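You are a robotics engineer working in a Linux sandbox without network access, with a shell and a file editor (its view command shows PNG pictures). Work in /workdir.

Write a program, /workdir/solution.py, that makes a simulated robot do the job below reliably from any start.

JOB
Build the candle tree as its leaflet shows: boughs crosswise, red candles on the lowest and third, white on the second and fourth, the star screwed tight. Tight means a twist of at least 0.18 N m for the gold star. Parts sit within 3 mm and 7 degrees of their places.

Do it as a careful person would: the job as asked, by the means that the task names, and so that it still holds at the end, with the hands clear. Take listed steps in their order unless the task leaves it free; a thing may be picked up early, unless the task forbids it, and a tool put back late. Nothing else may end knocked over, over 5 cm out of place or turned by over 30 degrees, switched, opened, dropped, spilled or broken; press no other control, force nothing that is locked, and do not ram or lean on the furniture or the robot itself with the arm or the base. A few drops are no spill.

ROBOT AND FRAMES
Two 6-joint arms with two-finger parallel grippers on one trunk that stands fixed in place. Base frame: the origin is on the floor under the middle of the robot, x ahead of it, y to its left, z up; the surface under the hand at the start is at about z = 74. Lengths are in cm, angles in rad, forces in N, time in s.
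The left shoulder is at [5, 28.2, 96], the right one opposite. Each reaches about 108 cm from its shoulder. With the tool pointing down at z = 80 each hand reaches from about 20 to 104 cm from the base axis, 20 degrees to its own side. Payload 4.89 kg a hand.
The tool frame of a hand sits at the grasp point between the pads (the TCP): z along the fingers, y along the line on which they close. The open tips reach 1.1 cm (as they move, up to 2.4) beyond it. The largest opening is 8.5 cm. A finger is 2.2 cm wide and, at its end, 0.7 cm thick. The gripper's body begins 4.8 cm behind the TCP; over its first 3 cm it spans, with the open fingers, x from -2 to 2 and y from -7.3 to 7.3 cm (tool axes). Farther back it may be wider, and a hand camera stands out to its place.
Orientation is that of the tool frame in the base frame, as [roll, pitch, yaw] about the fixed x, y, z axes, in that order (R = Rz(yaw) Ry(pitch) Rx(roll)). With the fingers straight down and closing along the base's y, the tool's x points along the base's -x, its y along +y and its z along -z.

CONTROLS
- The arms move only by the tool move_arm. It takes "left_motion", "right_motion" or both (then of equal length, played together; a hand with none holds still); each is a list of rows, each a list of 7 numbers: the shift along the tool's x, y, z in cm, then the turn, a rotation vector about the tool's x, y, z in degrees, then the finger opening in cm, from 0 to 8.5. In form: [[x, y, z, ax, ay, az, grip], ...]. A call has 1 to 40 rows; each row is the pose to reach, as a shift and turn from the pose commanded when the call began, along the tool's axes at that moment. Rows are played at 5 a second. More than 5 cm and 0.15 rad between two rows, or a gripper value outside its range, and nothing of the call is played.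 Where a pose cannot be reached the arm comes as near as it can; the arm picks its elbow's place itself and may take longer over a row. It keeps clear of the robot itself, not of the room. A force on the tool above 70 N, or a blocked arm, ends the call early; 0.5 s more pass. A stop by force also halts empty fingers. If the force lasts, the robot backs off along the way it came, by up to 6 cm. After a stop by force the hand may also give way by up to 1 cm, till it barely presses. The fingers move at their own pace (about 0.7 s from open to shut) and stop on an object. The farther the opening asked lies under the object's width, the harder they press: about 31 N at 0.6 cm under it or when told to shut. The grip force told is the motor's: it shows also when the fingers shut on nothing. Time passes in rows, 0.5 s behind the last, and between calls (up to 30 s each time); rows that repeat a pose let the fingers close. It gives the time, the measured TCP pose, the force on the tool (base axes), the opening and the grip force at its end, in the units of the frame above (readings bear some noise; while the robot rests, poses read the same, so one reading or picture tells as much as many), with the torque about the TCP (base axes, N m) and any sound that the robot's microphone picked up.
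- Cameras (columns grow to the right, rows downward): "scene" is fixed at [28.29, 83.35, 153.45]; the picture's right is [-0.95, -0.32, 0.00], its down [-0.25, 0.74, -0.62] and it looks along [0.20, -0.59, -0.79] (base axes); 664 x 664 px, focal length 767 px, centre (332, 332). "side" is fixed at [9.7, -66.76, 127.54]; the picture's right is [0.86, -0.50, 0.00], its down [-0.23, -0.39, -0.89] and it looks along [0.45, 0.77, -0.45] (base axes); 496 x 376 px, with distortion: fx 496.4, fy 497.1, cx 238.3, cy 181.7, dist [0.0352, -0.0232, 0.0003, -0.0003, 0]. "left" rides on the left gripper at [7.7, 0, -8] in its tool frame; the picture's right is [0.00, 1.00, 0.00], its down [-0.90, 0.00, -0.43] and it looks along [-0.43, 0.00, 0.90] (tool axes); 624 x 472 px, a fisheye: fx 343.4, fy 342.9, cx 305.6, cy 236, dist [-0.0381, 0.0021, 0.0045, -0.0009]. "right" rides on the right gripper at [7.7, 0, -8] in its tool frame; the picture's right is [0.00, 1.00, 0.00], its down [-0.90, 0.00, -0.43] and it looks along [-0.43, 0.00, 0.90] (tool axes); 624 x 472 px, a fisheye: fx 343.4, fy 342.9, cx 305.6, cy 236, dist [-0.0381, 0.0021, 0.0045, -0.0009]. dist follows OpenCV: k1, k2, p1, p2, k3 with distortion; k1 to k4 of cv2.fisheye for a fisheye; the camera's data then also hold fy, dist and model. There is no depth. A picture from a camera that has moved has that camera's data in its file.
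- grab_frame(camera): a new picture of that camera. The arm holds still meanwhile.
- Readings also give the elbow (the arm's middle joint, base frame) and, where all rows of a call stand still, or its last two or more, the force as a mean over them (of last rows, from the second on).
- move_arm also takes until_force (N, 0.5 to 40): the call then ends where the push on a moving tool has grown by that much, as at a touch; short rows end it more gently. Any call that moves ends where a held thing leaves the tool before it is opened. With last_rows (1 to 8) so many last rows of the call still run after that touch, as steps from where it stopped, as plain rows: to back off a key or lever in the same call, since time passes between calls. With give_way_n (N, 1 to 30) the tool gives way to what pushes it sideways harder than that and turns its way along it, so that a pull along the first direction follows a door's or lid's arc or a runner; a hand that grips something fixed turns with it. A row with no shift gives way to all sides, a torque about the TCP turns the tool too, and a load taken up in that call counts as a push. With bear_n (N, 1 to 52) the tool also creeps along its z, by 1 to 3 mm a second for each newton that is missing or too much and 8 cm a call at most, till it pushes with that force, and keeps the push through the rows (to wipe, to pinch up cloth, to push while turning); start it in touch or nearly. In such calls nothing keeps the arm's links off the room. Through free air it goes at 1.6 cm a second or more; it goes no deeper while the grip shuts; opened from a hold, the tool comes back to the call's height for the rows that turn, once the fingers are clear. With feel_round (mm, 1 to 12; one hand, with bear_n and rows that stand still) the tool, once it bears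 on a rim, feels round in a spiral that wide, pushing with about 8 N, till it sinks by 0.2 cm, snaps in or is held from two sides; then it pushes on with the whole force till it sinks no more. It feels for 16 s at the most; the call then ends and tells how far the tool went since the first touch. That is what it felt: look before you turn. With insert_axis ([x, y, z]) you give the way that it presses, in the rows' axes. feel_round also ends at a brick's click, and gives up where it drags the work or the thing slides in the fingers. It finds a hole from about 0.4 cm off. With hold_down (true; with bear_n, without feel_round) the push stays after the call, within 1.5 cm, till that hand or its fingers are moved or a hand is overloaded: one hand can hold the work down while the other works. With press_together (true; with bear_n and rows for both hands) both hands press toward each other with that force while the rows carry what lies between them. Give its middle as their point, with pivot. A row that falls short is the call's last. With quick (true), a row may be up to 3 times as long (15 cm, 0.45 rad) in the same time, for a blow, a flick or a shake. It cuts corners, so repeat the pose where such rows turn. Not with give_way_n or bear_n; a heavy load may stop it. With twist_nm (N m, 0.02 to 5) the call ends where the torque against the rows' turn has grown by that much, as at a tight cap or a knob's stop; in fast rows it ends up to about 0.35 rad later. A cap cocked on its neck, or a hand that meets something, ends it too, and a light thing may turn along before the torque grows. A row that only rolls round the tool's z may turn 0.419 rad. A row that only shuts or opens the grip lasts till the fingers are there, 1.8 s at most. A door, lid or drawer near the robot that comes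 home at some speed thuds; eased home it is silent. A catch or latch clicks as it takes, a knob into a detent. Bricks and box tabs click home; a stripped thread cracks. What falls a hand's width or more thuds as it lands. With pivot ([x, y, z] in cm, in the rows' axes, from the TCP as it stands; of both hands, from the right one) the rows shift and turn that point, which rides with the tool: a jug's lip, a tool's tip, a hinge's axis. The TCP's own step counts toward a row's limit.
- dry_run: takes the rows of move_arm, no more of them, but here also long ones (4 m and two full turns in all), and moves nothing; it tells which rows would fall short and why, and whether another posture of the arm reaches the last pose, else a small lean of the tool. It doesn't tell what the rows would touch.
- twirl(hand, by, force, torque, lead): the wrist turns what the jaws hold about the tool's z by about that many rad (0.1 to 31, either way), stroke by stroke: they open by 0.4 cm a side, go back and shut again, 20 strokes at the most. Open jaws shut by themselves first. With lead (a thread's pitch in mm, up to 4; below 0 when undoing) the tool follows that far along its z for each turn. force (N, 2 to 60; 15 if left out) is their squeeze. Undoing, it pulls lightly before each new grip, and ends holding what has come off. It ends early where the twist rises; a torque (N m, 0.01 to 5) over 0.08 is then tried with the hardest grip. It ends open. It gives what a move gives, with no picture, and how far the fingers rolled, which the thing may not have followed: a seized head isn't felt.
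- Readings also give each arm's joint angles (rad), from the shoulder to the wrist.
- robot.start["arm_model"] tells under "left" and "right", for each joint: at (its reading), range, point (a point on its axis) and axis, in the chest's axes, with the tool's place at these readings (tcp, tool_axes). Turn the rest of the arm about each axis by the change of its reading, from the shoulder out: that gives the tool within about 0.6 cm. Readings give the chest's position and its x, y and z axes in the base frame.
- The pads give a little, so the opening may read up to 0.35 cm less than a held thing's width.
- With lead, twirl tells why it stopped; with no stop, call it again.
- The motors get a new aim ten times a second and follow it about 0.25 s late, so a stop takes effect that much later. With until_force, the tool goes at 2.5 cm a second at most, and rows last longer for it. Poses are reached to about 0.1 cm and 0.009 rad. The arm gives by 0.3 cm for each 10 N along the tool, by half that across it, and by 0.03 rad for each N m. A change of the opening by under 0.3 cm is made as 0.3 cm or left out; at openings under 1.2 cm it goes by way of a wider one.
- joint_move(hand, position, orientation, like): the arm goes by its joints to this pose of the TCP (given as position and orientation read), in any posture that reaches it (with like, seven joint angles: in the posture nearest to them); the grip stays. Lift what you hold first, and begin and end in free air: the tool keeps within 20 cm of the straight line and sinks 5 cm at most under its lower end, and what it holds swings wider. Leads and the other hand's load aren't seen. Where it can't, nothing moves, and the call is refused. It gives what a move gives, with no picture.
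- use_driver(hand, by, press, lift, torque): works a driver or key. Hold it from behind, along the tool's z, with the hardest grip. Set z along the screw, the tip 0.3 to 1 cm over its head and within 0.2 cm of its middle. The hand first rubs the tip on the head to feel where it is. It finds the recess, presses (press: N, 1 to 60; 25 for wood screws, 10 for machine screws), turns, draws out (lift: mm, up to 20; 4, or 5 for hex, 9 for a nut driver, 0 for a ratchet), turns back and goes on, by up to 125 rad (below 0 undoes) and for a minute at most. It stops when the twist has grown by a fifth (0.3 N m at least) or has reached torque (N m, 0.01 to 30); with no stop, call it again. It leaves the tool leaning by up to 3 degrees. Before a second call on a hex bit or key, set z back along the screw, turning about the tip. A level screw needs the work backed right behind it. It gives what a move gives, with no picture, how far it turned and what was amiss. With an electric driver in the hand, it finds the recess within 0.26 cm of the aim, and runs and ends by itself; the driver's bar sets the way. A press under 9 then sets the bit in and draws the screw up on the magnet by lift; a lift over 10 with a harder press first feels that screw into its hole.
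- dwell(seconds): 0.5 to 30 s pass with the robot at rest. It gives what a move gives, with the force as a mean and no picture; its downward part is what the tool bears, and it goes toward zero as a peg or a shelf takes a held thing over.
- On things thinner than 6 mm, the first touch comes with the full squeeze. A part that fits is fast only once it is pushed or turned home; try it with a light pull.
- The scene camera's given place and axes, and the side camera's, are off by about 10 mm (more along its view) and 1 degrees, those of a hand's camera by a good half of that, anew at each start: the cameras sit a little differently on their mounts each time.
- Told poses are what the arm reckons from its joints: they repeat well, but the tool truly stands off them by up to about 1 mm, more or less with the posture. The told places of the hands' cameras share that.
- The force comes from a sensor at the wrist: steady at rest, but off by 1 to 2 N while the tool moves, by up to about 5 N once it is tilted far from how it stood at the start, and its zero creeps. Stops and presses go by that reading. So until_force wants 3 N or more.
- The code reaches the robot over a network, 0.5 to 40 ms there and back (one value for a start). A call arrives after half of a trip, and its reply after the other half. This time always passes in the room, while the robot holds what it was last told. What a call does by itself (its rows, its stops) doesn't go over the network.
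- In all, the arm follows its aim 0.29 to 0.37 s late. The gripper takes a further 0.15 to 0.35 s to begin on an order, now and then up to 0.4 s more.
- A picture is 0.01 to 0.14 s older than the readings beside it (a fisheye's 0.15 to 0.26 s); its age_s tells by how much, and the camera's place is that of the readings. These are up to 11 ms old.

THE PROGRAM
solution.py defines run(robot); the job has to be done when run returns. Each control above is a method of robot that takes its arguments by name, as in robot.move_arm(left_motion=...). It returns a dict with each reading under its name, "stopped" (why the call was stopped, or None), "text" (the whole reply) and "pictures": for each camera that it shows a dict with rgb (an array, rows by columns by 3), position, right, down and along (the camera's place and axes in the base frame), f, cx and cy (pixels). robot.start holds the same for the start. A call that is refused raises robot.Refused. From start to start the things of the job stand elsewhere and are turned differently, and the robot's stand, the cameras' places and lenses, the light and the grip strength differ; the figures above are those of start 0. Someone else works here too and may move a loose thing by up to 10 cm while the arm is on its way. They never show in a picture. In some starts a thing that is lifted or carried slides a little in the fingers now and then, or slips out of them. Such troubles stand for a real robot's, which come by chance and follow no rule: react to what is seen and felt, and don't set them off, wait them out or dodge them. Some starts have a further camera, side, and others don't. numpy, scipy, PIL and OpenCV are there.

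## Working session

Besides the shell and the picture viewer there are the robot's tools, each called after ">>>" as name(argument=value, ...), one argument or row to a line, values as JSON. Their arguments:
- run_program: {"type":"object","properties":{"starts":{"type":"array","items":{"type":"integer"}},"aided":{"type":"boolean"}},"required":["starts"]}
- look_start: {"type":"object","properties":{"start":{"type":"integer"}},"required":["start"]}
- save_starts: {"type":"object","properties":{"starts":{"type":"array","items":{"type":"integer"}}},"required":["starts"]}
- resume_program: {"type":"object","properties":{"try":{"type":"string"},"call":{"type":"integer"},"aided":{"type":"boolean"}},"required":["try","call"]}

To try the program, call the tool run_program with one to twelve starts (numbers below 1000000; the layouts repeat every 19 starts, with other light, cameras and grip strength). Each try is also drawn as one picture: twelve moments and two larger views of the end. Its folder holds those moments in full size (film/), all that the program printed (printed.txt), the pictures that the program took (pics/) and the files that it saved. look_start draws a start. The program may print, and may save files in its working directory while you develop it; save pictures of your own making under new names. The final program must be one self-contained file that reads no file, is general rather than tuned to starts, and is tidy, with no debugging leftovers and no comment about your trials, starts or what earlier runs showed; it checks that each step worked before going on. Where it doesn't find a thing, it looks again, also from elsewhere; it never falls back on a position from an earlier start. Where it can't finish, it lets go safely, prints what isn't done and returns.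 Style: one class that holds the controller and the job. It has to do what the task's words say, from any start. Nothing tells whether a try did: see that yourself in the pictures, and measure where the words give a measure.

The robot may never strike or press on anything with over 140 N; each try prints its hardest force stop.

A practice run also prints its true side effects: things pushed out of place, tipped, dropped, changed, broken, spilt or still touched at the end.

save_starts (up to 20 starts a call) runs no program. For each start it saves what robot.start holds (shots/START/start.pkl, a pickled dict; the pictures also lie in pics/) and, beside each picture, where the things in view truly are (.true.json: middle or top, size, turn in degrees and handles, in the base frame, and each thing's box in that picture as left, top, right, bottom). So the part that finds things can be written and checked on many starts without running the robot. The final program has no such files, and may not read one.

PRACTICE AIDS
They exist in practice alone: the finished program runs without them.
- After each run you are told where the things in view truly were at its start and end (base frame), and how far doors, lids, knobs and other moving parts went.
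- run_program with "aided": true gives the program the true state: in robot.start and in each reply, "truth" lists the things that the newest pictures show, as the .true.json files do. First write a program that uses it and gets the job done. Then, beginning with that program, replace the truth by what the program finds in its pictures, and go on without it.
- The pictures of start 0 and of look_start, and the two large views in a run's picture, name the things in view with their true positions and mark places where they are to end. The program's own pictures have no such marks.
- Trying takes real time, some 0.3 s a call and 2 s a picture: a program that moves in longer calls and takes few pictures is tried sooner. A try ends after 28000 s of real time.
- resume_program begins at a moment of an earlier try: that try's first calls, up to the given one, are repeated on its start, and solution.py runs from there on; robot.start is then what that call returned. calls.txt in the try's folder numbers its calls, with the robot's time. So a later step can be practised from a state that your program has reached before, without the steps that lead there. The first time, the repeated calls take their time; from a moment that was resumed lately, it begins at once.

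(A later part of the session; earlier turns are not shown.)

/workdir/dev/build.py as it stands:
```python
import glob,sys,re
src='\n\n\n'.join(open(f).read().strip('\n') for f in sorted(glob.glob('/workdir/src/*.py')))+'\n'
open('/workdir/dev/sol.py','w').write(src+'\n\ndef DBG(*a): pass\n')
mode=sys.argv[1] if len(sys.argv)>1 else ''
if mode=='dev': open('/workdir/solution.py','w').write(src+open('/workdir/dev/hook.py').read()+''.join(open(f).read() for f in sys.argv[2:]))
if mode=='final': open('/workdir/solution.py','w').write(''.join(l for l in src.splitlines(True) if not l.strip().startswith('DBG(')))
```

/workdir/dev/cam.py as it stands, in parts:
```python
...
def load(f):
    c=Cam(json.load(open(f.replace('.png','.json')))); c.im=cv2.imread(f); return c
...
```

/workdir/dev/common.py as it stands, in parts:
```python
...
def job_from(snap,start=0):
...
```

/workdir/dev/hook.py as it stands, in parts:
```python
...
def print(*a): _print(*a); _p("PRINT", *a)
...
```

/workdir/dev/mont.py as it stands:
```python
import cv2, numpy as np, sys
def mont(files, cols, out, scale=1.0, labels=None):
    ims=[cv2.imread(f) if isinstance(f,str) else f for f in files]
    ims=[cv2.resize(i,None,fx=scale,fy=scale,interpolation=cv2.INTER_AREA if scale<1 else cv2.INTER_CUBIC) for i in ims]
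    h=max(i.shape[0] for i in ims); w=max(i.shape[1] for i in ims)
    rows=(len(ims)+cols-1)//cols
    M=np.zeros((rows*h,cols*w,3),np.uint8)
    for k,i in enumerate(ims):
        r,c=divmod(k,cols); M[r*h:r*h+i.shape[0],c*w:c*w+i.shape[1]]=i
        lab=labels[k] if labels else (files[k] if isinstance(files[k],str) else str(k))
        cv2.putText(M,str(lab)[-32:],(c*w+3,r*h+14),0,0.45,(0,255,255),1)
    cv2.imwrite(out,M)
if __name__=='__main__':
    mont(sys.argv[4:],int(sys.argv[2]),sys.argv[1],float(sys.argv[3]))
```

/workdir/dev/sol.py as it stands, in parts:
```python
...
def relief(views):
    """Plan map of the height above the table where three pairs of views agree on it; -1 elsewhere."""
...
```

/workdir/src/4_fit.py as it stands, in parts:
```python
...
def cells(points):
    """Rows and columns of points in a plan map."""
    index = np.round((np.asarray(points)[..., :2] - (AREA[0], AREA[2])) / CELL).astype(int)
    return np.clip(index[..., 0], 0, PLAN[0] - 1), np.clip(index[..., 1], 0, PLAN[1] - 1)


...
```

View /tmp/m.png

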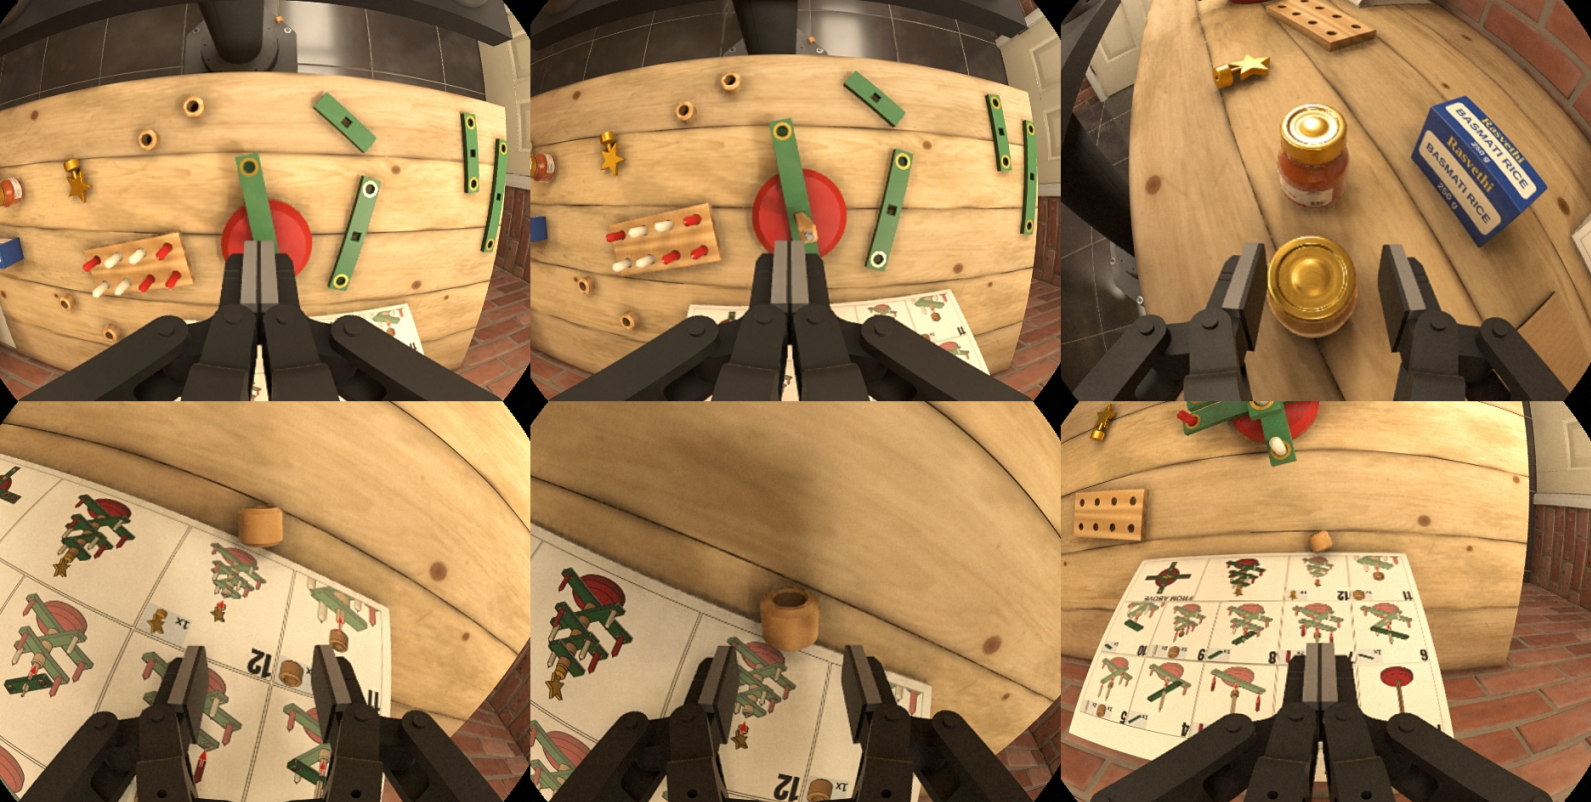

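```bash
cd /workdir && f=runs/058_start112/log.txt; grep -m1 "^stock" $f; grep -B22 -m1 "bead \[ 42.31" $f | grep -c cand; grep "cand bead" $f | grep " 4[0-9]\.[0-9 ]* -\(4[5-9]\|5[0-4]\)" | head -4; echo lying true; grep -h "^locate bead .* 0.00" runs/0[2-5]*/log.txt | grep -v "^$" | awk '{print $3}' | sort -n | tr '\n' ' '; sed -n '/^def detect/,$p' src/4_fit.py; cd dev; python - <<'E'
from common import *
import glob
J=job_from(glob.glob('/workdir/runs/058_start112/snap1_*')[0].split('runs/')[1])
r,c=cells(np.array([42.3,-49.7,0])); print(J.doubt[r-24:r+25:4,c-24:c+25:4]); print(J.relief[r-24:r+25:4,c].round(1))
E
```

```text
stock [] cpu 38
10
    cand bead 0 [ 44.5  -48.25] (0.47, 0.36)
    cand bead 0 [ 40.25 -48.25] (0.4, 0.29)
    cand bead 0 [ 43.75 -47.25] (0.57, 0.69)
    cand bead 90 [ 43.75 -47.25] (0.68, 0.79)
lying true
0.32 0.37 0.45 0.46 0.48 0.51 0.51 0.52 0.52 0.52 0.52 0.52 0.53 0.54 0.56 0.58 0.58 0.62 0.68 0.75 0.77 0.89 0.90 0.94 def detect(wanted, known, scene):
    """Gives a pose to each of the wanted parts that the scene shows, apart from the known parts."""
    known = list(known)
    groups = {part.name: [other for other in wanted if other.name == part.name] for part in wanted}
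    for rank, missing in itertools.product(range(3), groups.values()):
        if not missing or rank >= len(missing[0].rests):
            continue
        model = missing[0]
        for result in sightings(model, model.rests[rank], len(missing), known, scene):
            centre = middle(placed(model, result.pose))
            if missing and all(norm(centre - middle(part)) > 2.5 for part in known if part.colour == model.colour):
                missing[0].pose = result.pose
                known.append(missing.pop(0))Traceback (most recent call last):
  File "<stdin>", line 3, in <module>
  File "/workdir/dev/common.py", line 60, in job_from
    p=pool.pop([q.name for q in pool].index(name)); p.pose,p.last_seen,p.host,p.seat=pose,seen,host,seat; parts.append(p)
               ~~~~~~~~~~~~~~~~~~~~~~~~~~~~^^^^^^
ValueError: 'bead' is not in list
```

```bash
cd /workdir; grep "^locate bead .* 0.00" runs/0[2-5]*/log.txt | awk '{split($1,a,"/"); printf "%s:%s ", a[2], $3}'; echo; sed -n 51,64p dev/common.py | cut -c1-170; cd dev; python - <<'E'
from common import *
import glob
S=pickle.load(open(glob.glob('/workdir/runs/058_start112/snap1_*')[0],'rb'))
r,c=cells(np.array([42.3,-49.7,0])); print([''.join(map(str,x)) for x in S['doubt'][r-16:r+17:4,c-16:c+17:4].astype(int)]); print(S['relief'][r-24:r+25:4,c].round(1)); print([p[0] for p in S['cleared']])
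E
```

```text
024_start29:0.52 024_start29:0.53 024_start3:0.51 024_start3:0.52 024_start3:0.58 024_start3:0.48 042_start35:0.32 046_start65:0.37 058_start112:0.51 058_start112:0.52 058_start112:0.52 058_start112:0.56 058_start112:0.75 058_start112:0.77 058_start112:0.62 058_start112:0.58 058_start112:0.68 058_start112:0.52 058_start112:0.46 058_start112:0.45 058_start112:0.54 058_start116:0.90 058_start116:0.94 058_start116:0.89 
def job_from(snap,start=0):
    class R:
        class Refused(Exception): pass
    R.start=pickle.load(open(f'/workdir/shots/{start}/start.pkl','rb'))
    J=TreeBuilder(R); S=pickle.load(open('/workdir/runs/'+snap,'rb')); pool=[J.stand]+J.loose; S.pop('setbacks',0); S.pop('arms',0)
    for k,v in S.items():
        if isinstance(v,list):
            parts=[]
            for name,pose,seen,host,seat in v:
                p=pool.pop([q.name for q in pool].index(name)); p.pose,p.last_seen,p.host,p.seat=pose,seen,host,seat; parts.append(p)
            setattr(J,k,parts)
        elif isinstance(v,np.ndarray): setattr(J,k,v.astype(getattr(J,k).dtype))
        elif v is not None: setattr(J,k,v)
    for p in J.tree+J.loose: p.host=p.host and [q for q in J.tree if q.name==p.host][0]
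['000000000', '000000000', '000022200', '002222200', '022222220', '222222200', '222222000', '222220000', '000000000']
[ 1.   0.5  0.  -1.  -1.   7.5  5.5  7.  -1.   7.  -1.  -1.  -1. ]
['bead']
```

```bash
cd /workdir && cat > solution.py <<'E'
def run(robot):
    def show(r): print([(t['centre'],t['tilt']) for t in r['truth'] if ('candle' in t['name'] and t['centre'][0]<30) or 'longest' in t['name']])
    show(robot.grab_frame(camera='left'))
    robot.move_arm(left_motion=[[0,0,0,0,0,0,2.5]]*2); robot.dwell(seconds=1)
    show(robot.grab_frame(camera='left'))
E
```

```text
(no output)
```

>>> resume_program(
  try="058_start110",
  call=213,
  aided=true,
)

```text
start 110: the program ran to its end; ended at 350 s after 4 calls; force stops 0; side effects: none; picture: runs/059_start110/film.png
truly, at the start (base frame, cm): red tree stand middle [34.8, 34.9, 85.5], turned 155.0 degrees; longest green bough middle [41.9, 53.6, 74.6], turned -1.0 degrees; red candle middle [48.1, 12.1, 77.3], turned 54.0 degrees; red candle middle [49.2, 5.8, 77.3], turned 54.0 degrees; wooden bead middle [31.8, -12.3, 75.2], turned -121.0 degrees; long green bough middle [44.1, 67.1, 74.6], turned -4.0 degrees; white candle middle [42.9, 4.8, 77.3], turned 54.0 degrees; white candle middle [43.9, -1.5, 77.3], turned 54.0 degrees; wooden bead middle [44.2, -8.2, 75.2], turned -81.0 degrees; middle green bough middle [46.4, 47.0, 74.6], turned 0.0 degrees; red candle middle [40.3, 1.1, 77.3], turned 54.0 degrees; red candle middle [51.8, 9.5, 77.3], turned 54.0 degrees; wooden bead middle [39.3, -11.9, 75.2], turned 0.0 degrees; short green bough middle [41.9, 59.8, 74.6], turned -1.0 degrees; white candle middle [45.5, 8.4, 77.3], turned 54.0 degrees; white candle middle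 [46.5, 2.2, 77.3], turned 54.0 degrees
truly, at the end (base frame, cm): red tree stand middle [34.8, 34.9, 85.5], turned 155.0 degrees; longest green bough middle [34.8, 34.8, 77.8], turned -26.0 degrees; red candle middle [45.0, 29.9, 80.2], turned 116.0 degrees; red candle middle [49.2, 5.8, 77.3], turned 54.0 degrees; wooden bead middle [31.8, -12.3, 75.2], turned -121.0 degrees; long green bough middle [44.1, 67.1, 74.6], turned -4.0 degrees; white candle middle [42.9, 4.8, 77.3], turned 54.0 degrees; white candle middle [43.9, -1.5, 77.3], turned 54.0 degrees; wooden bead middle [44.2, -8.2, 75.2], turned -81.0 degrees; middle green bough middle [46.4, 47.0, 74.6], turned 0.0 degrees; red candle middle [40.3, 1.1, 77.3], turned 54.0 degrees; red candle middle [24.5, 39.8, 80.2], turned 55.0 degrees; wooden bead middle [39.3, -11.9, 75.2], turned 0.0 degrees; short green bough middle [41.9, 59.8, 74.6], turned -1.0 degrees; white candle middle [45.5, 8.4, 77.3], turned 54.0 degrees; white candle middle [46.5, 2.2, 77.3], turned 54.0 degrees
[([34.8, 34.8, 77.8], 0), ([24.5, 39.8, 80.6], 1)]
[([34.8, 34.8, 77.8], 0), ([24.5, 39.8, 80.2], 0)]
```

>>> resume_program(
  try="058_start110",
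  call=208,
  aided=true,
)

```text
start 110: the program ran to its end; ended at 345 s after 4 calls; force stops 0; side effects: none; picture: runs/060_start110/film.png
truly, at the start (base frame, cm): red tree stand middle [34.8, 34.9, 85.5], turned 155.0 degrees; longest green bough middle [41.9, 53.6, 74.6], turned -1.0 degrees; red candle middle [48.1, 12.1, 77.3], turned 54.0 degrees; red candle middle [49.2, 5.8, 77.3], turned 54.0 degrees; wooden bead middle [31.8, -12.3, 75.2], turned -121.0 degrees; long green bough middle [44.1, 67.1, 74.6], turned -4.0 degrees; white candle middle [42.9, 4.8, 77.3], turned 54.0 degrees; white candle middle [43.9, -1.5, 77.3], turned 54.0 degrees; wooden bead middle [44.2, -8.2, 75.2], turned -81.0 degrees; middle green bough middle [46.4, 47.0, 74.6], turned 0.0 degrees; red candle middle [40.3, 1.1, 77.3], turned 54.0 degrees; red candle middle [51.8, 9.5, 77.3], turned 54.0 degrees; wooden bead middle [39.3, -11.9, 75.2], turned 0.0 degrees; short green bough middle [41.9, 59.8, 74.6], turned -1.0 degrees; white candle middle [45.5, 8.4, 77.3], turned 54.0 degrees; white candle middle [46.5, 2.2, 77.3], turned 54.0 degrees
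truly, at the end (base frame, cm): red tree stand middle [34.8, 34.9, 85.5], turned 155.0 degrees; longest green bough middle [34.8, 34.9, 77.8], turned -25.0 degrees; red candle middle [45.1, 30.0, 80.2], turned 117.0 degrees; red candle middle [49.2, 5.8, 77.3], turned 54.0 degrees; wooden bead middle [31.8, -12.3, 75.2], turned -121.0 degrees; long green bough middle [44.1, 67.1, 74.6], turned -4.0 degrees; white candle middle [42.9, 4.8, 77.3], turned 54.0 degrees; white candle middle [43.9, -1.5, 77.3], turned 54.0 degrees; wooden bead middle [44.2, -8.2, 75.2], turned -81.0 degrees; middle green bough middle [46.4, 47.0, 74.6], turned 0.0 degrees; red candle middle [40.3, 1.1, 77.3], turned 54.0 degrees; red candle middle [24.5, 39.7, 80.2], turned 51.0 degrees; wooden bead middle [39.3, -11.9, 75.2], turned 0.0 degrees; short green bough middle [41.9, 59.8, 74.6], turned -1.0 degrees; white candle middle [45.5, 8.4, 77.3], turned 54.0 degrees; white candle middle [46.5, 2.2, 77.3], turned 54.0 degrees
[([34.8, 34.9, 78.2], 4), ([24.6, 39.7, 80.6], 1)]
[([34.8, 34.9, 77.8], 0), ([24.5, 39.7, 80.2], 0)]
```

```bash
cd /workdir && python dev/build.py final
```

```text
(no output)
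```

```bash
cd /workdir; ls; wc -l src/*.py; ls runs | tail -20
```

```text
dev
pics
runs
shots
solution.py
src
src_bak_027
src_bak_043
src_bak_047
src_bak_052
src_bak_058
src_v1
start0
   202 src/1_geometry.py
   135 src/2_survey.py
   118 src/3_parts.py
   307 src/4_fit.py
   179 src/5_plan.py
  1017 src/6_job.py
  1958 total
054_start106
054_start107
054_start98
054_start99
055_start104
056_start104
056_start97
057_start104
058_start108
058_start109
058_start110
058_start111
058_start112
058_start113
058_start114
058_start115
058_start116
058_start117
059_start110
060_start110
```

```bash
cd /workdir; cat src/6_job.py
```

```text
# ---------------------------------------------------------------- the robot at work

NUDGES = np.vstack([np.zeros(3), circle(0.1, 0, count=6), circle(0.2, 0, count=8)])  # to feel for a hole
SCATTER = np.repeat((0.06, 0.3), 3)  # of the poses that an arm reaches
AWKWARD = 7.0  # the cost of a plan from which it is better to move the part first
TIGHT = 0.26  # N m; the job asks for at least 0.18


class TreeBuilder:
    """The controller and the job. A step that goes amiss raises RuntimeError and is then tried again."""

    def __init__(self, robot):
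        self.robot = robot
        self.setbacks = (RuntimeError, ValueError, robot.Refused)
        self.failures, self.balks, self.trim, self.cleared = 0, dict.fromkeys(HANDS, 0), 0.0, []
        self.chance = np.random.default_rng(0)
        self.reading = robot.start
        chest = shift(*self.reading["chest position"]) @ shift(z=-TABLE)
        chest[:3, :3] = np.transpose(self.reading["chest axes"])
        self.arms = {hand: arm_geometry(robot.start["arm_model"][hand], chest) for hand in HANDS}
        for hand, arm in self.arms.items():
            self.arms[OTHER[hand]].neighbour = upper_arm(arm, PARKED[hand])
        self.table = dict.fromkeys(HANDS, TABLE)
        self.mount = dict.fromkeys(HANDS, shift())
        self.tint = dict.fromkeys(HANDS)
        self.held = dict.fromkeys(HANDS)
        self.aim = {hand: self.pose(hand) for hand in HANDS}
        self.opening = {hand: min(8.5, self.width(hand)) for hand in HANDS}
        self.relief = np.full(PLAN, -1, np.float32)
        self.clutter = np.full(PLAN, -99, np.float32)
        self.doubt = np.zeros(PLAN, int)
        self.stand = make_stand()
        self.tree = [self.stand]
        self.post_measured = False
        self.boughs = [make_bough(length, colour) for length, colour in LEAFLET]
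        self.candles = [make_candle(colour) for _, colour in LEAFLET * 2 if colour]
        self.loose = self.boughs + [make_star()] + self.candles + [make_bead() for _ in LEAFLET]

    # ---- moving

    def pose(self, hand):
        pose = shift(*self.reading[hand + "_position"]) @ shift(z=-self.table[hand])
        pose[:3, :3] = Rotation.from_euler("xyz", self.reading[hand + "_orientation"]).as_matrix()
        return pose

    def force(self, hand):
        return np.array(self.reading[hand + "_ft_force"])

    def width(self, hand):
        return self.reading[hand + "_width"]

    def twist(self, hand):
        return self.reading[hand + "_ft_torque"][2]

    def rows(self, hand, poses):
        rows, spin = [], np.zeros(3)
        for pose in poses:
            row = as_vector(inv(self.aim[hand]) @ pose)
            spin = min((row[3:] + whole * unit(row[3:]) for whole in (0, -360)), key=lambda way: norm(way - spin))
            rows.append(np.r_[row[:3], spin, self.opening[hand]].tolist())
        return rows

    def move(self, hand, *goals, opening=None, step=4.0, step_angle=7.5, free=False, **options):
        """Moves through the goals. False if the arm stopped short of the last.

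        Rows count from the commanded pose, the aim. As the arm gives under load, a reading
        corrects the aim only in free air and after a stop."""
        if opening is not None:
            self.opening[hand] = opening
        poses = trace(self.arms[hand], (self.aim[hand], *goals), step, step_angle)
        while poses:
            rows = list(itertools.takewhile(lambda row: norm(row[3:6]) < 200, self.rows(hand, poses[:40])))
            self.reading = self.robot.move_arm(**{hand + "_motion": rows}, **options)
            self.aim[hand], poses = poses[len(rows) - 1], poses[len(rows):]
            error = as_vector(inv(self.aim[hand]) @ self.pose(hand))
            DBG("move", self, hand, self.aim[hand], error, options)
            stopped = self.reading["stopped"] or norm(error[:3]) > 1 or norm(error[3:]) > 4
            if free or stopped:
                self.aim[hand] = self.aim[hand] @ motion(error - 0.75 * np.clip(error, -SCATTER, SCATTER))
            self.check_grip(hand)
            if stopped:
                return False
        return True

    def go(self, hand, *goals, **options):
        """Moves through free air. A hand that is balked backs off, and does the rest of the step by feel."""
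        start = self.aim[hand]
        if self.balks[hand] or self.trim:
            options.setdefault("until_force", 15)
        if not self.move(hand, *goals, free=True, **options):
            self.balks[hand] += 1
            way = [start] + trace(self.arms[hand], (start, *goals), 1.0, 5)
            reached = np.argmin([norm(as_vector(inv(pose) @ self.aim[hand]) / SCATTER) for pose in way])
            self.move(hand, *way[reached::-1][:5], free=True, until_force=15)
            raise RuntimeError(f"the {hand} hand was stopped on its way")

    def set_fingers(self, hand, opening):
        self.move(hand, self.aim[hand], self.aim[hand], opening=opening)

    def check_grip(self, hand):
        """Notices a slip. The fingers then open, as they may have shut on the post instead."""
        held = self.held[hand]
        if held and (self.width(hand) < held.width / 2 or "left the tool" in str(self.reading["stopped"])):
            self.release(hand)
            lose(held.part)
            raise RuntimeError(f"the {held.part.name} slipped out of the fingers")

    def reachable(self, hand, *tools):
        """Whether the robot confirms that the hand can go to these poses in turn, each time from above."""
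        arm, start = self.arms[hand], self.aim[hand]
        stops = [raised(arm, tool, height) for tool in (start, *tools) for height in (30, 0, 30)]
        try:
            reply = self.robot.dry_run(**{hand + "_motion": self.rows(hand, trace(arm, stops[1:], 30, 45))})
        except self.robot.Refused:
            return False
        DBG("dry", reply["text"])
        return "every row is in reach" in reply["text"]

    def things(self, *without):
        return [part for part in self.tree + self.loose
                if part.pose is not None and not any(part is other for other in without)]

    def racked(self):
        return [part for part in self.things() if part.kind == "candle" and abs(part.pose[2, 3] - RACK_FLOOR) < 0.03]

    def maps(self, *without):
        """The relief shows things a little too wide; their outlines are trimmed where there is no other way."""
        return obstacle_maps(cv2.erode(self.clutter, disc(self.trim)), self.things(*without))

    def roomy(self, hand, tool, maps, margin):
        """Whether the hand, with what it holds, keeps off the table and this margin from everything on it."""
        width, held = round(self.width(hand)), self.held[hand]
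        load = [apply(held.inner, held.part.skin[::5])] if held else []
        points = apply(tool, np.vstack([*hand_points(width), *load]))
        return (hazard(self.arms[hand], tool, width, maps) < np.inf and points[:, 2].min() > 1
                and gap(maps, points, 0.8) >= margin)

    def travel(self, hand, goal, opening=None):
        """Goes up, across and down to the goal.

        The stand may have been moved, so an empty hand crosses above the post and comes down beside it by feel."""
        arm, maps, start = self.arms[hand], self.maps(), self.aim[hand]
        low = 0 if self.held[hand] or apart(start, goal) < 8 else STUD_TOP + 5
        step, hub = 3.0 if self.held[hand] else 4.5, shift(50, 22 * SIDE[hand], 30) @ pointing()
        for stops, margin, lowest in (([goal], 2.0, low), ([hub, goal], 2.0, low), ([goal], 0.25, 36)):
            line = [start] + trace(arm, [start] + stops, step - 0.1, 7.2)
            for height in np.arange(max(lowest, min(start[2, 3], goal[2, 3])), 48, 2.5):
                way = [raised(arm, tool, height) for tool in line]
                if not all(self.roomy(hand, tool, maps, margin) for tool in trace(arm, way, 2.3, 8)):
                    continue
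                if opening not in (None, self.opening[hand]) and way[0] is not start:
                    self.go(hand, way.pop(0), step=step)
                if self.held[hand] or goal[2, 3] > STUD_TOP or apart(goal, self.stand.pose) > 22:
                    return self.go(hand, *way, goal, opening=opening, step=step)
                self.go(hand, *way, opening=opening, step=step)
                return self.go(hand, goal, until_force=10)
        self.balks[hand] += 1
        raise RuntimeError(f"there is no free way for the {hand} hand")

    def park(self, hand):
        if norm(as_vector(inv(PARKED[hand]) @ self.aim[hand])) > 2:
            self.travel(hand, PARKED[hand])

    def lookout(self, hand, tool, rise):
        """A pose above the given one, moved on if there is room, so that the camera looks down on the spot."""
        maps, pose, onward = self.maps(), shift(z=rise) @ tool, shift(*-1.5 * unit(tool[:2, 0]))
        for _ in range(0 if self.balks[hand] else 4):
            if self.roomy(hand, onward @ pose, maps, 1.25):
                pose = onward @ pose
        return pose

    # ---- looking

    def look(self, hand):
        self.reading = self.robot.dwell(seconds=0.5)
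        self.check_grip(hand)
        picture = self.robot.grab_frame(camera=hand)["pictures"][hand]
        view = make_view(picture, hand, self.pose(hand), self.width(hand))
        view.told = shift(z=-self.table[hand]) @ view.told
        view.tint = self.tint[hand]
        view.loads = [placed(held.part, self.pose(side) @ held.inner) for side, held in self.held.items() if held]
        set_mount(view, self.mount[hand])
        DBG("look", self, view)
        return view

    def overview(self, hand, stations):
        """Pictures from high above the table; a station is the camera's x and y and the hand's yaw and tilt."""
        self.park(OTHER[hand])
        views = []
        for x, y, yaw, tilt in stations:
            tool = shift(x, y, 42) @ pointing(yaw, tilt) @ shift(*-CAMERA)
            if self.roomy(hand, tool, self.maps(), 2.0):
                self.travel(hand, tool, opening=0)
                views.append(self.look(hand))
        return views

    def sweep(self, hand, offset=0):
        """An overview of this hand's half of the table."""
        side = SIDE[hand]
        rows = ((39, (49, 35, 21, 7), 0, 10), (52, (1, 14, 28, 42), 85, 12), (65, (49, 35, 21, 7), -60, 0))
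        return self.overview(hand, [(x + offset, 13 + side * (y + offset), side * yaw, tilt - 18 * (k == 2))
                                    for x, ys, yaw, tilt in rows for k, y in enumerate(ys)])

    def prepare(self):
        """Surveys the table with both hands and calibrates their cameras on it."""
        for hand in HANDS:
            self.go(hand, at_height(self.aim[hand], 38), opening=0)
        everything = []
        for hand in HANDS:
            views = []
            for offset in (0, -5):
                views += self.sweep(hand, offset)
                self.tint[hand] = table_tint(views)
                for view in views:
                    view.tint = self.tint[hand]
                result = calibrate(views)
                if result:
                    break
            else:
                raise RuntimeError(f"the {hand} camera could not be calibrated")
            self.mount[hand], rise = result
            self.table[hand] += rise
            self.aim[hand] = shift(z=-rise) @ self.aim[hand]
            DBG("cal", hand, as_vector(self.mount[hand]), rise)
            for view in views:
                view.told, view.tool = shift(z=-rise) @ view.told, shift(z=-rise) @ view.tool
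                set_mount(view, self.mount[hand])
            everything += views
        self.take_stock(everything)
        if not self.missing():
            self.doubt[self.clutter > 3.5] = 2  # what stands there is no part of the kit
        return True

    def take_stock(self, views):
        """Brings the places of the parts and the map of all other things up to date."""
        scene = read_scene(views)
        wall = far_edge(np.maximum(self.relief, scene.measured))
        scene.low &= self.doubt < 2
        scene.low[wall - 6:] = False
        if self.stand.pose is not None and not self.post_measured:
            whole = joined(self.tree)
            detect([whole], [], scene)
            facing = whole.pose[:, 0] @ self.stand.pose[:, 0] > 0
            self.follow_tree(upright(whole.pose) @ turn(z=0 if facing else 180))
        for part in self.loose:
            if part.pose is not None and scene.measured[cells(middle(part))] >= 0:
                result = measure_loose(part, part.pose, nearest_views(views, middle(part), 4), self.things(part))
                part.pose, part.last_seen = (result.pose, None) if believable(part, result, True) else (None, part.pose)
        detect(self.missing(), self.things(), scene)

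        measured = scene.measured.copy()
        measured[cv2.dilate(top_map(self.things()), disc(1.5)) > 0] = 0
        measured[cv2.dilate(top_map(self.racked()), disc(1.75)) > 0] = 2
        measured[cv2.dilate(top_map(self.tree[1:]), disc(5)) > 0] = -1
        self.relief = np.where(measured >= 0, measured, self.relief)
        heights = cv2.morphologyEx(filled(self.relief), cv2.MORPH_OPEN, disc(0.75))
        self.clutter = np.where(heights > 1.2, heights, -99).astype(np.float32)
        self.clutter[wall:] = 200
        DBG("stock", self, scene)

    def missing(self):
        return [part for part in self.tree + self.loose
                if part.pose is None and not any(held and held.part is part for held in self.held.values())]

    def look_round(self, place):
        """An overview of the surroundings of a place, taken with a free hand."""
        x, y = np.clip(place[0, 3] - 4, 42, 66), np.clip(place[1, 3], -35, 60)
        hand = max((hand for hand in HANDS if not self.held[hand]), key=lambda hand: SIDE[hand] * (y - 5))
        spots = [(x, y), *(circle(10, 0, count=6)[:, :2] + (x, y))]
        return self.overview(hand, [(*spot, 0, np.clip(spot[0] - place[0, 3] + 12, -5, 25)) for spot in spots])

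    def search(self, name):
        """Looks for lost parts where they were last seen, and for the part of this name all over the table."""
        for part in self.missing():
            if part.pose is None and part.last_seen is not None:
                views, part.last_seen = self.look_round(part.last_seen), None
                if not (part.host and self.confirm(part, views)):
                    part.host = None
                    self.take_stock(views)
        for offset in (4, -4):
            wanted = [part for part in self.loose if part.name == name]
            if self.stand.pose is None or 0 < len(wanted) == sum(part.name == name for part in self.missing()):
                self.take_stock([view for hand in HANDS if not self.held[hand] for view in self.sweep(hand, offset)])

    def distrust(self, part):
        """Counts a loose part as lost. A spot that disappoints twice is left out of later searches."""
        self.doubt += cv2.dilate(top_map([part]), disc(1)) > 0
< truncated lines 288-725 >
...lf.take_aim(hand, tool(STUD_TOP + 2.5))
        self.go(hand, tool(STUD_TOP + 2.5), tool(STUD_TOP + 0.8), step=1.5)
        free, snags, spins = self.force(hand), 0, iter((-4, 8, -12, 16, -8))
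        depths = (0.55, BOUGH_HEIGHT, 2.5, 8, 14)
        stages = [POST_TOP - depth for depth in depths if POST_TOP - depth > floor + 1] + [floor + 0.6]
        while stages and snags < 5:
            went = self.move(hand, tool(stages[0]), until_force=10, step=0.25 if stages[0] > 18 or snags else 0.5)
            height = (self.pose(hand) @ held.inner)[2, 3]
            if not went:
                self.move(hand, tool(height - 0.2), step=0.1)  # a light press tells which way the post pushes
            push = (self.force(hand) - free)[:2]
            DBG("thread", went, round(height, 2), self.force(hand) - free, offset, self.twist(hand))
            if norm(push) > 1.2:
                offset += min(0.03 * norm(push), 0.08) * unit(push)
            elif not went and part.kind == "bough" and height > POST_TOP - 1.2:
                self.follow_tree(self.stand.pose @ turn(z=next(spins)))
            if went and norm(push) > 3.5 and snags < 1.5:
                snags += 0.5  # it rubs, and is eased over before it goes on
            elif went:
                if part.kind == "bough" and stages[0] == POST_TOP - BOUGH_HEIGHT and self.tipped(hand):
                    break
                stages.pop(0)
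            else:
                snags += 1 if height > POST_TOP - 1.2 else 3  # lower down, pushing only wedges the part
                self.go(hand, tool(height + 0.6), step=0.3)
        touched = not stages and not self.move(hand, tool(floor - 0.7), step=0.1, until_force=5)
        DBG("seated", touched, round((self.pose(hand) @ held.inner)[2, 3] - floor, 2), self.force(hand) - free)
        if not touched:
            self.post_measured = False
            self.go(hand, tool(STUD_TOP + 2.5), step=0.5)
            self.check_held(hand, self.look(hand))
            raise RuntimeError(f"the {part.name} does not go down the post")

    def plant(self, hand):
        """Sets the held candle into its cup. Where it catches on the rim, the bough dips and shows that."""
        held, part = self.held[hand], self.held[hand].part

        def tool(rise):
            cup = part.host.pose @ part.seat
            return upright(cup, cup[2, 3] + rise) @ inv(held.inner)

        self.travel(hand, self.lookout(hand, tool(0), 5))
        views = [self.look(hand)]
        self.locate_tree(views)
        self.locate_bough(part.host, views)
        self.go(hand, tool(5), tool(2.4), step=1.5)
        views.append(self.look(hand))
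        self.check_held(hand, views[-1])
        self.locate_bough(part.host, views)
        above, below = tool(1.3), tool(0.15)
        for nudge in NUDGES[:7]:
            self.go(hand, shift(*nudge) @ above, step=0.5)
            self.move(hand, shift(*nudge) @ below, step=0.15, until_force=5)
            self.locate_bough(part.host, [self.look(hand)])
            error = inv(part.host.pose @ part.seat) @ self.pose(hand) @ held.inner
            DBG("planted", self, hand, nudge, as_vector(error))
            if error[2, 3] < 0.55:
                return
            self.go(hand, shift(*nudge) @ above, step=0.3)
        raise RuntimeError(f"the {part.name} does not go into its cup")

    def locate_bough(self, bough, views):
        """Measures a bough on the tree, where it has some play to swing and to see-saw."""
        result = fit(bough, bough.pose, views, (0.1, 0.1, 0.1, 1, 3, 3), self.things(bough))
        DBG("bough", as_vector(inv(bough.pose) @ result.pose), round(result.score, 2), round(result.marks, 2))
        if result.score < 0.4:
            raise RuntimeError(f"the {bough.name} does not show on the tree")
        for part in self.tree:
            if part.host is bough:
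                part.pose = result.pose @ inv(bough.pose) @ part.pose
        bough.pose = result.pose

    def crown(self, hand):
        """Sets the held star on the stud, on which it sinks till the thread begins."""
        held = self.held[hand]

        def tool(height):
            return at_height(self.stand.pose @ held.part.seat, height) @ inv(held.inner)

        self.travel(hand, self.lookout(hand, tool(STUD_TOP), 3))
        views = [self.look(hand)]
        self.locate_tree(views)
        self.go(hand, tool(STUD_TOP + 3))
        views.append(self.look(hand))
        self.check_held(hand, views[-1], swivel=0.8)
        self.locate_tree(views)
        for nudge in NUDGES:
            self.move(hand, shift(*nudge) @ tool(STUD_TOP + 0.6), step=0.5, until_force=8)
            touched = not self.move(hand, shift(*nudge) @ tool(POST_TOP - 0.3), step=0.1, until_force=4)
            height = (self.pose(hand) @ held.inner)[2, 3]
            DBG("star down", touched, nudge, height, self.force(hand))
            if touched and height < STUD_TOP - 0.5:
                return
            held.inner = held.inner @ shift(z=min(0, STUD_TOP + 0.1 - height))  # an early touch shows that it has slid
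            self.go(hand, shift(*nudge) @ tool(STUD_TOP + 0.6), step=0.5)
        raise RuntimeError("the star does not go onto the stud")

    def tighten(self, star):
        """Turns the star clockwise, half a turn at a time, till the wrist feels that it is tight."""
        grasp, maps, offset = grasps(star, "mount")[0], self.maps(star), np.zeros(2)

        def tool(yaw):
            return shift(*(self.stand.pose[:2, 3] + offset), star.pose[2, 3]) @ turn(z=yaw) @ grasp.tool

        def cost(hand, yaw):
            worst = max(hazard(self.arms[hand], shift(z=rise) @ tool(yaw + angle), 8, maps)
                        for angle in range(-15, 196, 15) for rise in (0, 6))
            return (worst + self.handicap(hand) + apart(self.aim[hand], star.pose) / 20
                    + abs(bearing(-tool(yaw + 90)[:, 0])) / 500)

        hand, last = min(itertools.product(HANDS, range(0, 360, 15)), key=lambda option: cost(*option))
        self.park(OTHER[hand])
        self.travel(hand, shift(z=6) @ tool(last + 90), opening=8)
        views = [self.look(hand)]
        self.locate_tree(views)
        seen = max((fit(star, star.pose @ turn(z=yaw), views, (0.1, 0.1, 0.2, 1, 1, 10)) for yaw in range(0, 180, 15)),
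                   key=lambda result: result.score)
        yaw = bearing(seen.pose[:, 0])
        DBG("staryaw", yaw, bearing(star.pose[:, 0]), seen.score)
        for _ in range(20):
            first = tool(last + 10 + (yaw - last - 10) % 180)
            self.go(hand, at_height(first, self.aim[hand][2, 3]), step_angle=15)
            self.descend(hand, first)
            self.set_fingers(hand, 0)
            if abs(self.width(hand) - grasp.width) < 0.4:
                self.move(hand, tool(last), step_angle=6, bear_n=7, twist_nm=TIGHT - 0.02)
            push, twist = self.force(hand), self.twist(hand)
            DBG("stroke", _, self.pose(hand)[:3, 3], bearing(self.pose(hand)[:, 0]), push, twist, self.reading["stopped"])
            yaw, gripped = bearing((self.pose(hand) @ inv(grasp.tool))[:, 0]), abs(self.width(hand) - grasp.width) < 0.4
            self.set_fingers(hand, 8)
            offset += 0.015 * np.clip(push - self.force(hand), -4, 4)[:2]
            DBG("  twist", self.twist(hand) - twist, offset, self)
            tight = self.twist(hand) - twist >= TIGHT
            if tight or not gripped:
                break
        star.pose = shift(*star.pose[:3, 3]) @ turn(z=yaw)
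        self.rise(hand, 6)
        if not gripped and seen.score < 0.5:
            self.remount(star)
        if not (gripped and tight):
            raise RuntimeError("the star is not tight")
        return True

    def sits(self, part, views):
        """Whether the pictures show a part in its seat."""
        views = nearest_views(views, (part.host.pose @ part.seat)[:3, 3], 7) or views
        if part.host is not self.stand:
            self.locate_bough(part.host, views)
        goal = part.host.pose @ part.seat
        floor = goal[2, 3] + (1.2 if part.kind == "candle" else -1)
        result = fit(part, goal, views, (0.1, 0.1, 0.4, 3, 3, 3), self.things(part), floor=floor)
        error = inv(goal) @ result.pose
        DBG("sits", part.name, as_vector(error), round(result.score, 2), round(result.marks, 2))
        return result.score > 0.5 and norm(error[:3, 3]) < (0.9 if part.kind == "star" else 0.35) and lean(error) < 6

    def confirm(self, part, views):
        """Counts a part as mounted if it sits in its seat, and as lost if not. The star is judged by touch."""
        if views and not self.sits(part, views):
            lose(part)
            return False
        if views:
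            part.pose = part.host.pose @ part.seat
        self.loose = [other for other in self.loose if other is not part]
        self.tree.append(part)
        DBG("added", self, part)
        return True

    def add(self, name, host, seat):
        """Works toward getting a part of this name into a seat, given in the frame of the part that carries it.

        Gives the part once it is there."""
        for hand, held in self.held.items():
            if held:
                held.tries -= 1
                if held.tries <= 0 or held.part.name != name:
                    self.put_away(hand)
        if self.failures in (4, 7, 10):
            for part in self.things(*self.tree):
                if part.name == name:
                    self.distrust(part)
        count = len(self.tree)
        self.search(name)
        if len(self.tree) > count:
            return self.tree[-1]
        if self.stand.pose is None:
            raise RuntimeError("no stand was found")
        if not self.post_measured:
            self.measure_post()
        if not any(self.held.values()) and (count > 1 or self.settle_stand()):
            self.fetch(name, host.pose @ seat)
        hand = next((hand for hand in HANDS if self.held[hand]), None)
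        return hand and self.mount_part(hand, host, seat)

    def mount_part(self, hand, host, seat):
        """Puts the held part into its seat and lets go. Gives the part if it then sits there."""
        held, part = self.held[hand], self.held[hand].part
        goal, grip = host.pose @ seat, inv(held.inner)
        options = self.seat_options(hand, part, goal, grip, held.width, self.maps())
        plan = self.first_reachable([Record(cost=cost, hand=hand, seat=seat @ change, tools=[goal @ change @ grip])
                                     for cost, change in options])
        if not plan:
            held.tries = 0
            raise RuntimeError(f"there is no room to mount the {part.name} as it is held")
        part.host, part.seat = host, plan.seat
        {"candle": self.plant, "star": self.crown}.get(part.kind, self.thread)(hand)
        self.release(hand)
        self.rise(hand)
        return self.confirm(part, [] if part.kind == "star" else [self.look(hand)]) and part

    def put_away(self, hand):
        """Sets what the hand holds back on the table where it lay, or else on a bare spot, its held side up."""
        held, maps, grip = self.held[hand], self.maps(), inv(self.held[hand].inner)
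        rest = max(held.part.rests, key=lambda rest: lean(rest @ grip))
        yaw = bearing(self.aim[hand][:, 1]) - bearing((rest @ grip)[:, 1])
        goals = self.resting_places(held.part, shift(*self.aim[hand][:2, 3]) @ turn(z=yaw) @ rest, maps)
        if (self.failures < 3 and abs(held.origin[2, 3]) < 0.1 and lean(held.origin) < 1
                and gap(maps, apply(held.origin, held.part.skin), 0) >= 0.75):
            goals = itertools.chain([placed(held.part, held.origin)], goals)
        for goal in goals:
            tool = goal.pose @ grip
            cost = hazard(self.arms[hand], shift(z=1) @ tool, held.width + 1.2, maps)
            if cost < 1 + self.failures / 4 and self.first_reachable([Record(cost=cost, hand=hand, tools=[tool])]):
                return self.set_down(hand, tool)
        raise RuntimeError(f"there is no place to lay the {held.part.name} down")

    def persist(self, step, *details):
        """Repeats a step till it gives a result, or till there have been too many setbacks."""
        self.failures, self.balks, self.trim, self.cleared = 0, dict.fromkeys(HANDS, 0), 0.0, []
        for _ in range(30):
            for arm in self.arms.values():
                arm.barred.clear()
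            try:
                result = step(*details)
                if result:
                    return result
            except self.setbacks as setback:
                self.failures += 1
                if self.failures > 12:
                    raise
                print(f"Trying again: {setback}.")
        raise RuntimeError("the work makes no headway")

    def remount(self, part):
        """Puts back a part that has fallen off the tree."""
        self.tree = [other for other in self.tree if other is not part]
        self.loose.append(part)
        lose(part)
        self.persist(self.add, part.name, part.host, part.seat)

    def inspect(self):
        """Looks the tree over and puts back any candle that has left its cup. True if all were in place."""
        views = self.look_round(self.stand.pose)
        self.locate_tree(views)
        strays = [part for part in self.tree if part.kind == "candle" and not self.sits(part, views)]
        for part in strays:
            self.remount(part)
        return not strays

    def build(self):
        self.persist(self.prepare)
        for level, (bough, (_, colour)) in enumerate(zip(self.boughs, LEAFLET)):
            self.persist(self.add, bough.name, self.stand, bough_seat(level))
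            self.persist(self.add, "bead", self.stand, bough_seat(level) @ shift(z=BOUGH_HEIGHT))
            for seat in cup_seats(bough) if colour else ():
                self.persist(self.add, colour + " candle", bough, seat)
        self.persist(self.tighten, self.persist(self.add, "star", self.stand, bough_seat(len(LEAFLET))))
        self.persist(self.inspect)

    def withdraw(self, hand):
        """Lays down what the hand still holds and takes it clear of the work."""
        if self.held[hand]:
            self.put_away(hand)
        self.park(hand)
        return True

    def run(self):
        try:
            self.build()
            print("The candle tree is built and its star is tight.")
        except self.setbacks as setback:
            print(f"The job is not done: {setback}.")
            if self.loose:
                print("Not on the tree:", ", ".join(part.name for part in self.loose))
        finally:
            for hand in sorted(HANDS, key=lambda hand: bool(self.held[hand])):
                try:
                    self.persist(self.withdraw, hand)
                except self.setbacks as setback:
                    print(f"The {hand} hand is not clear of the work: {setback}.")


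def run(robot):
    TreeBuilder(robot).run()
```

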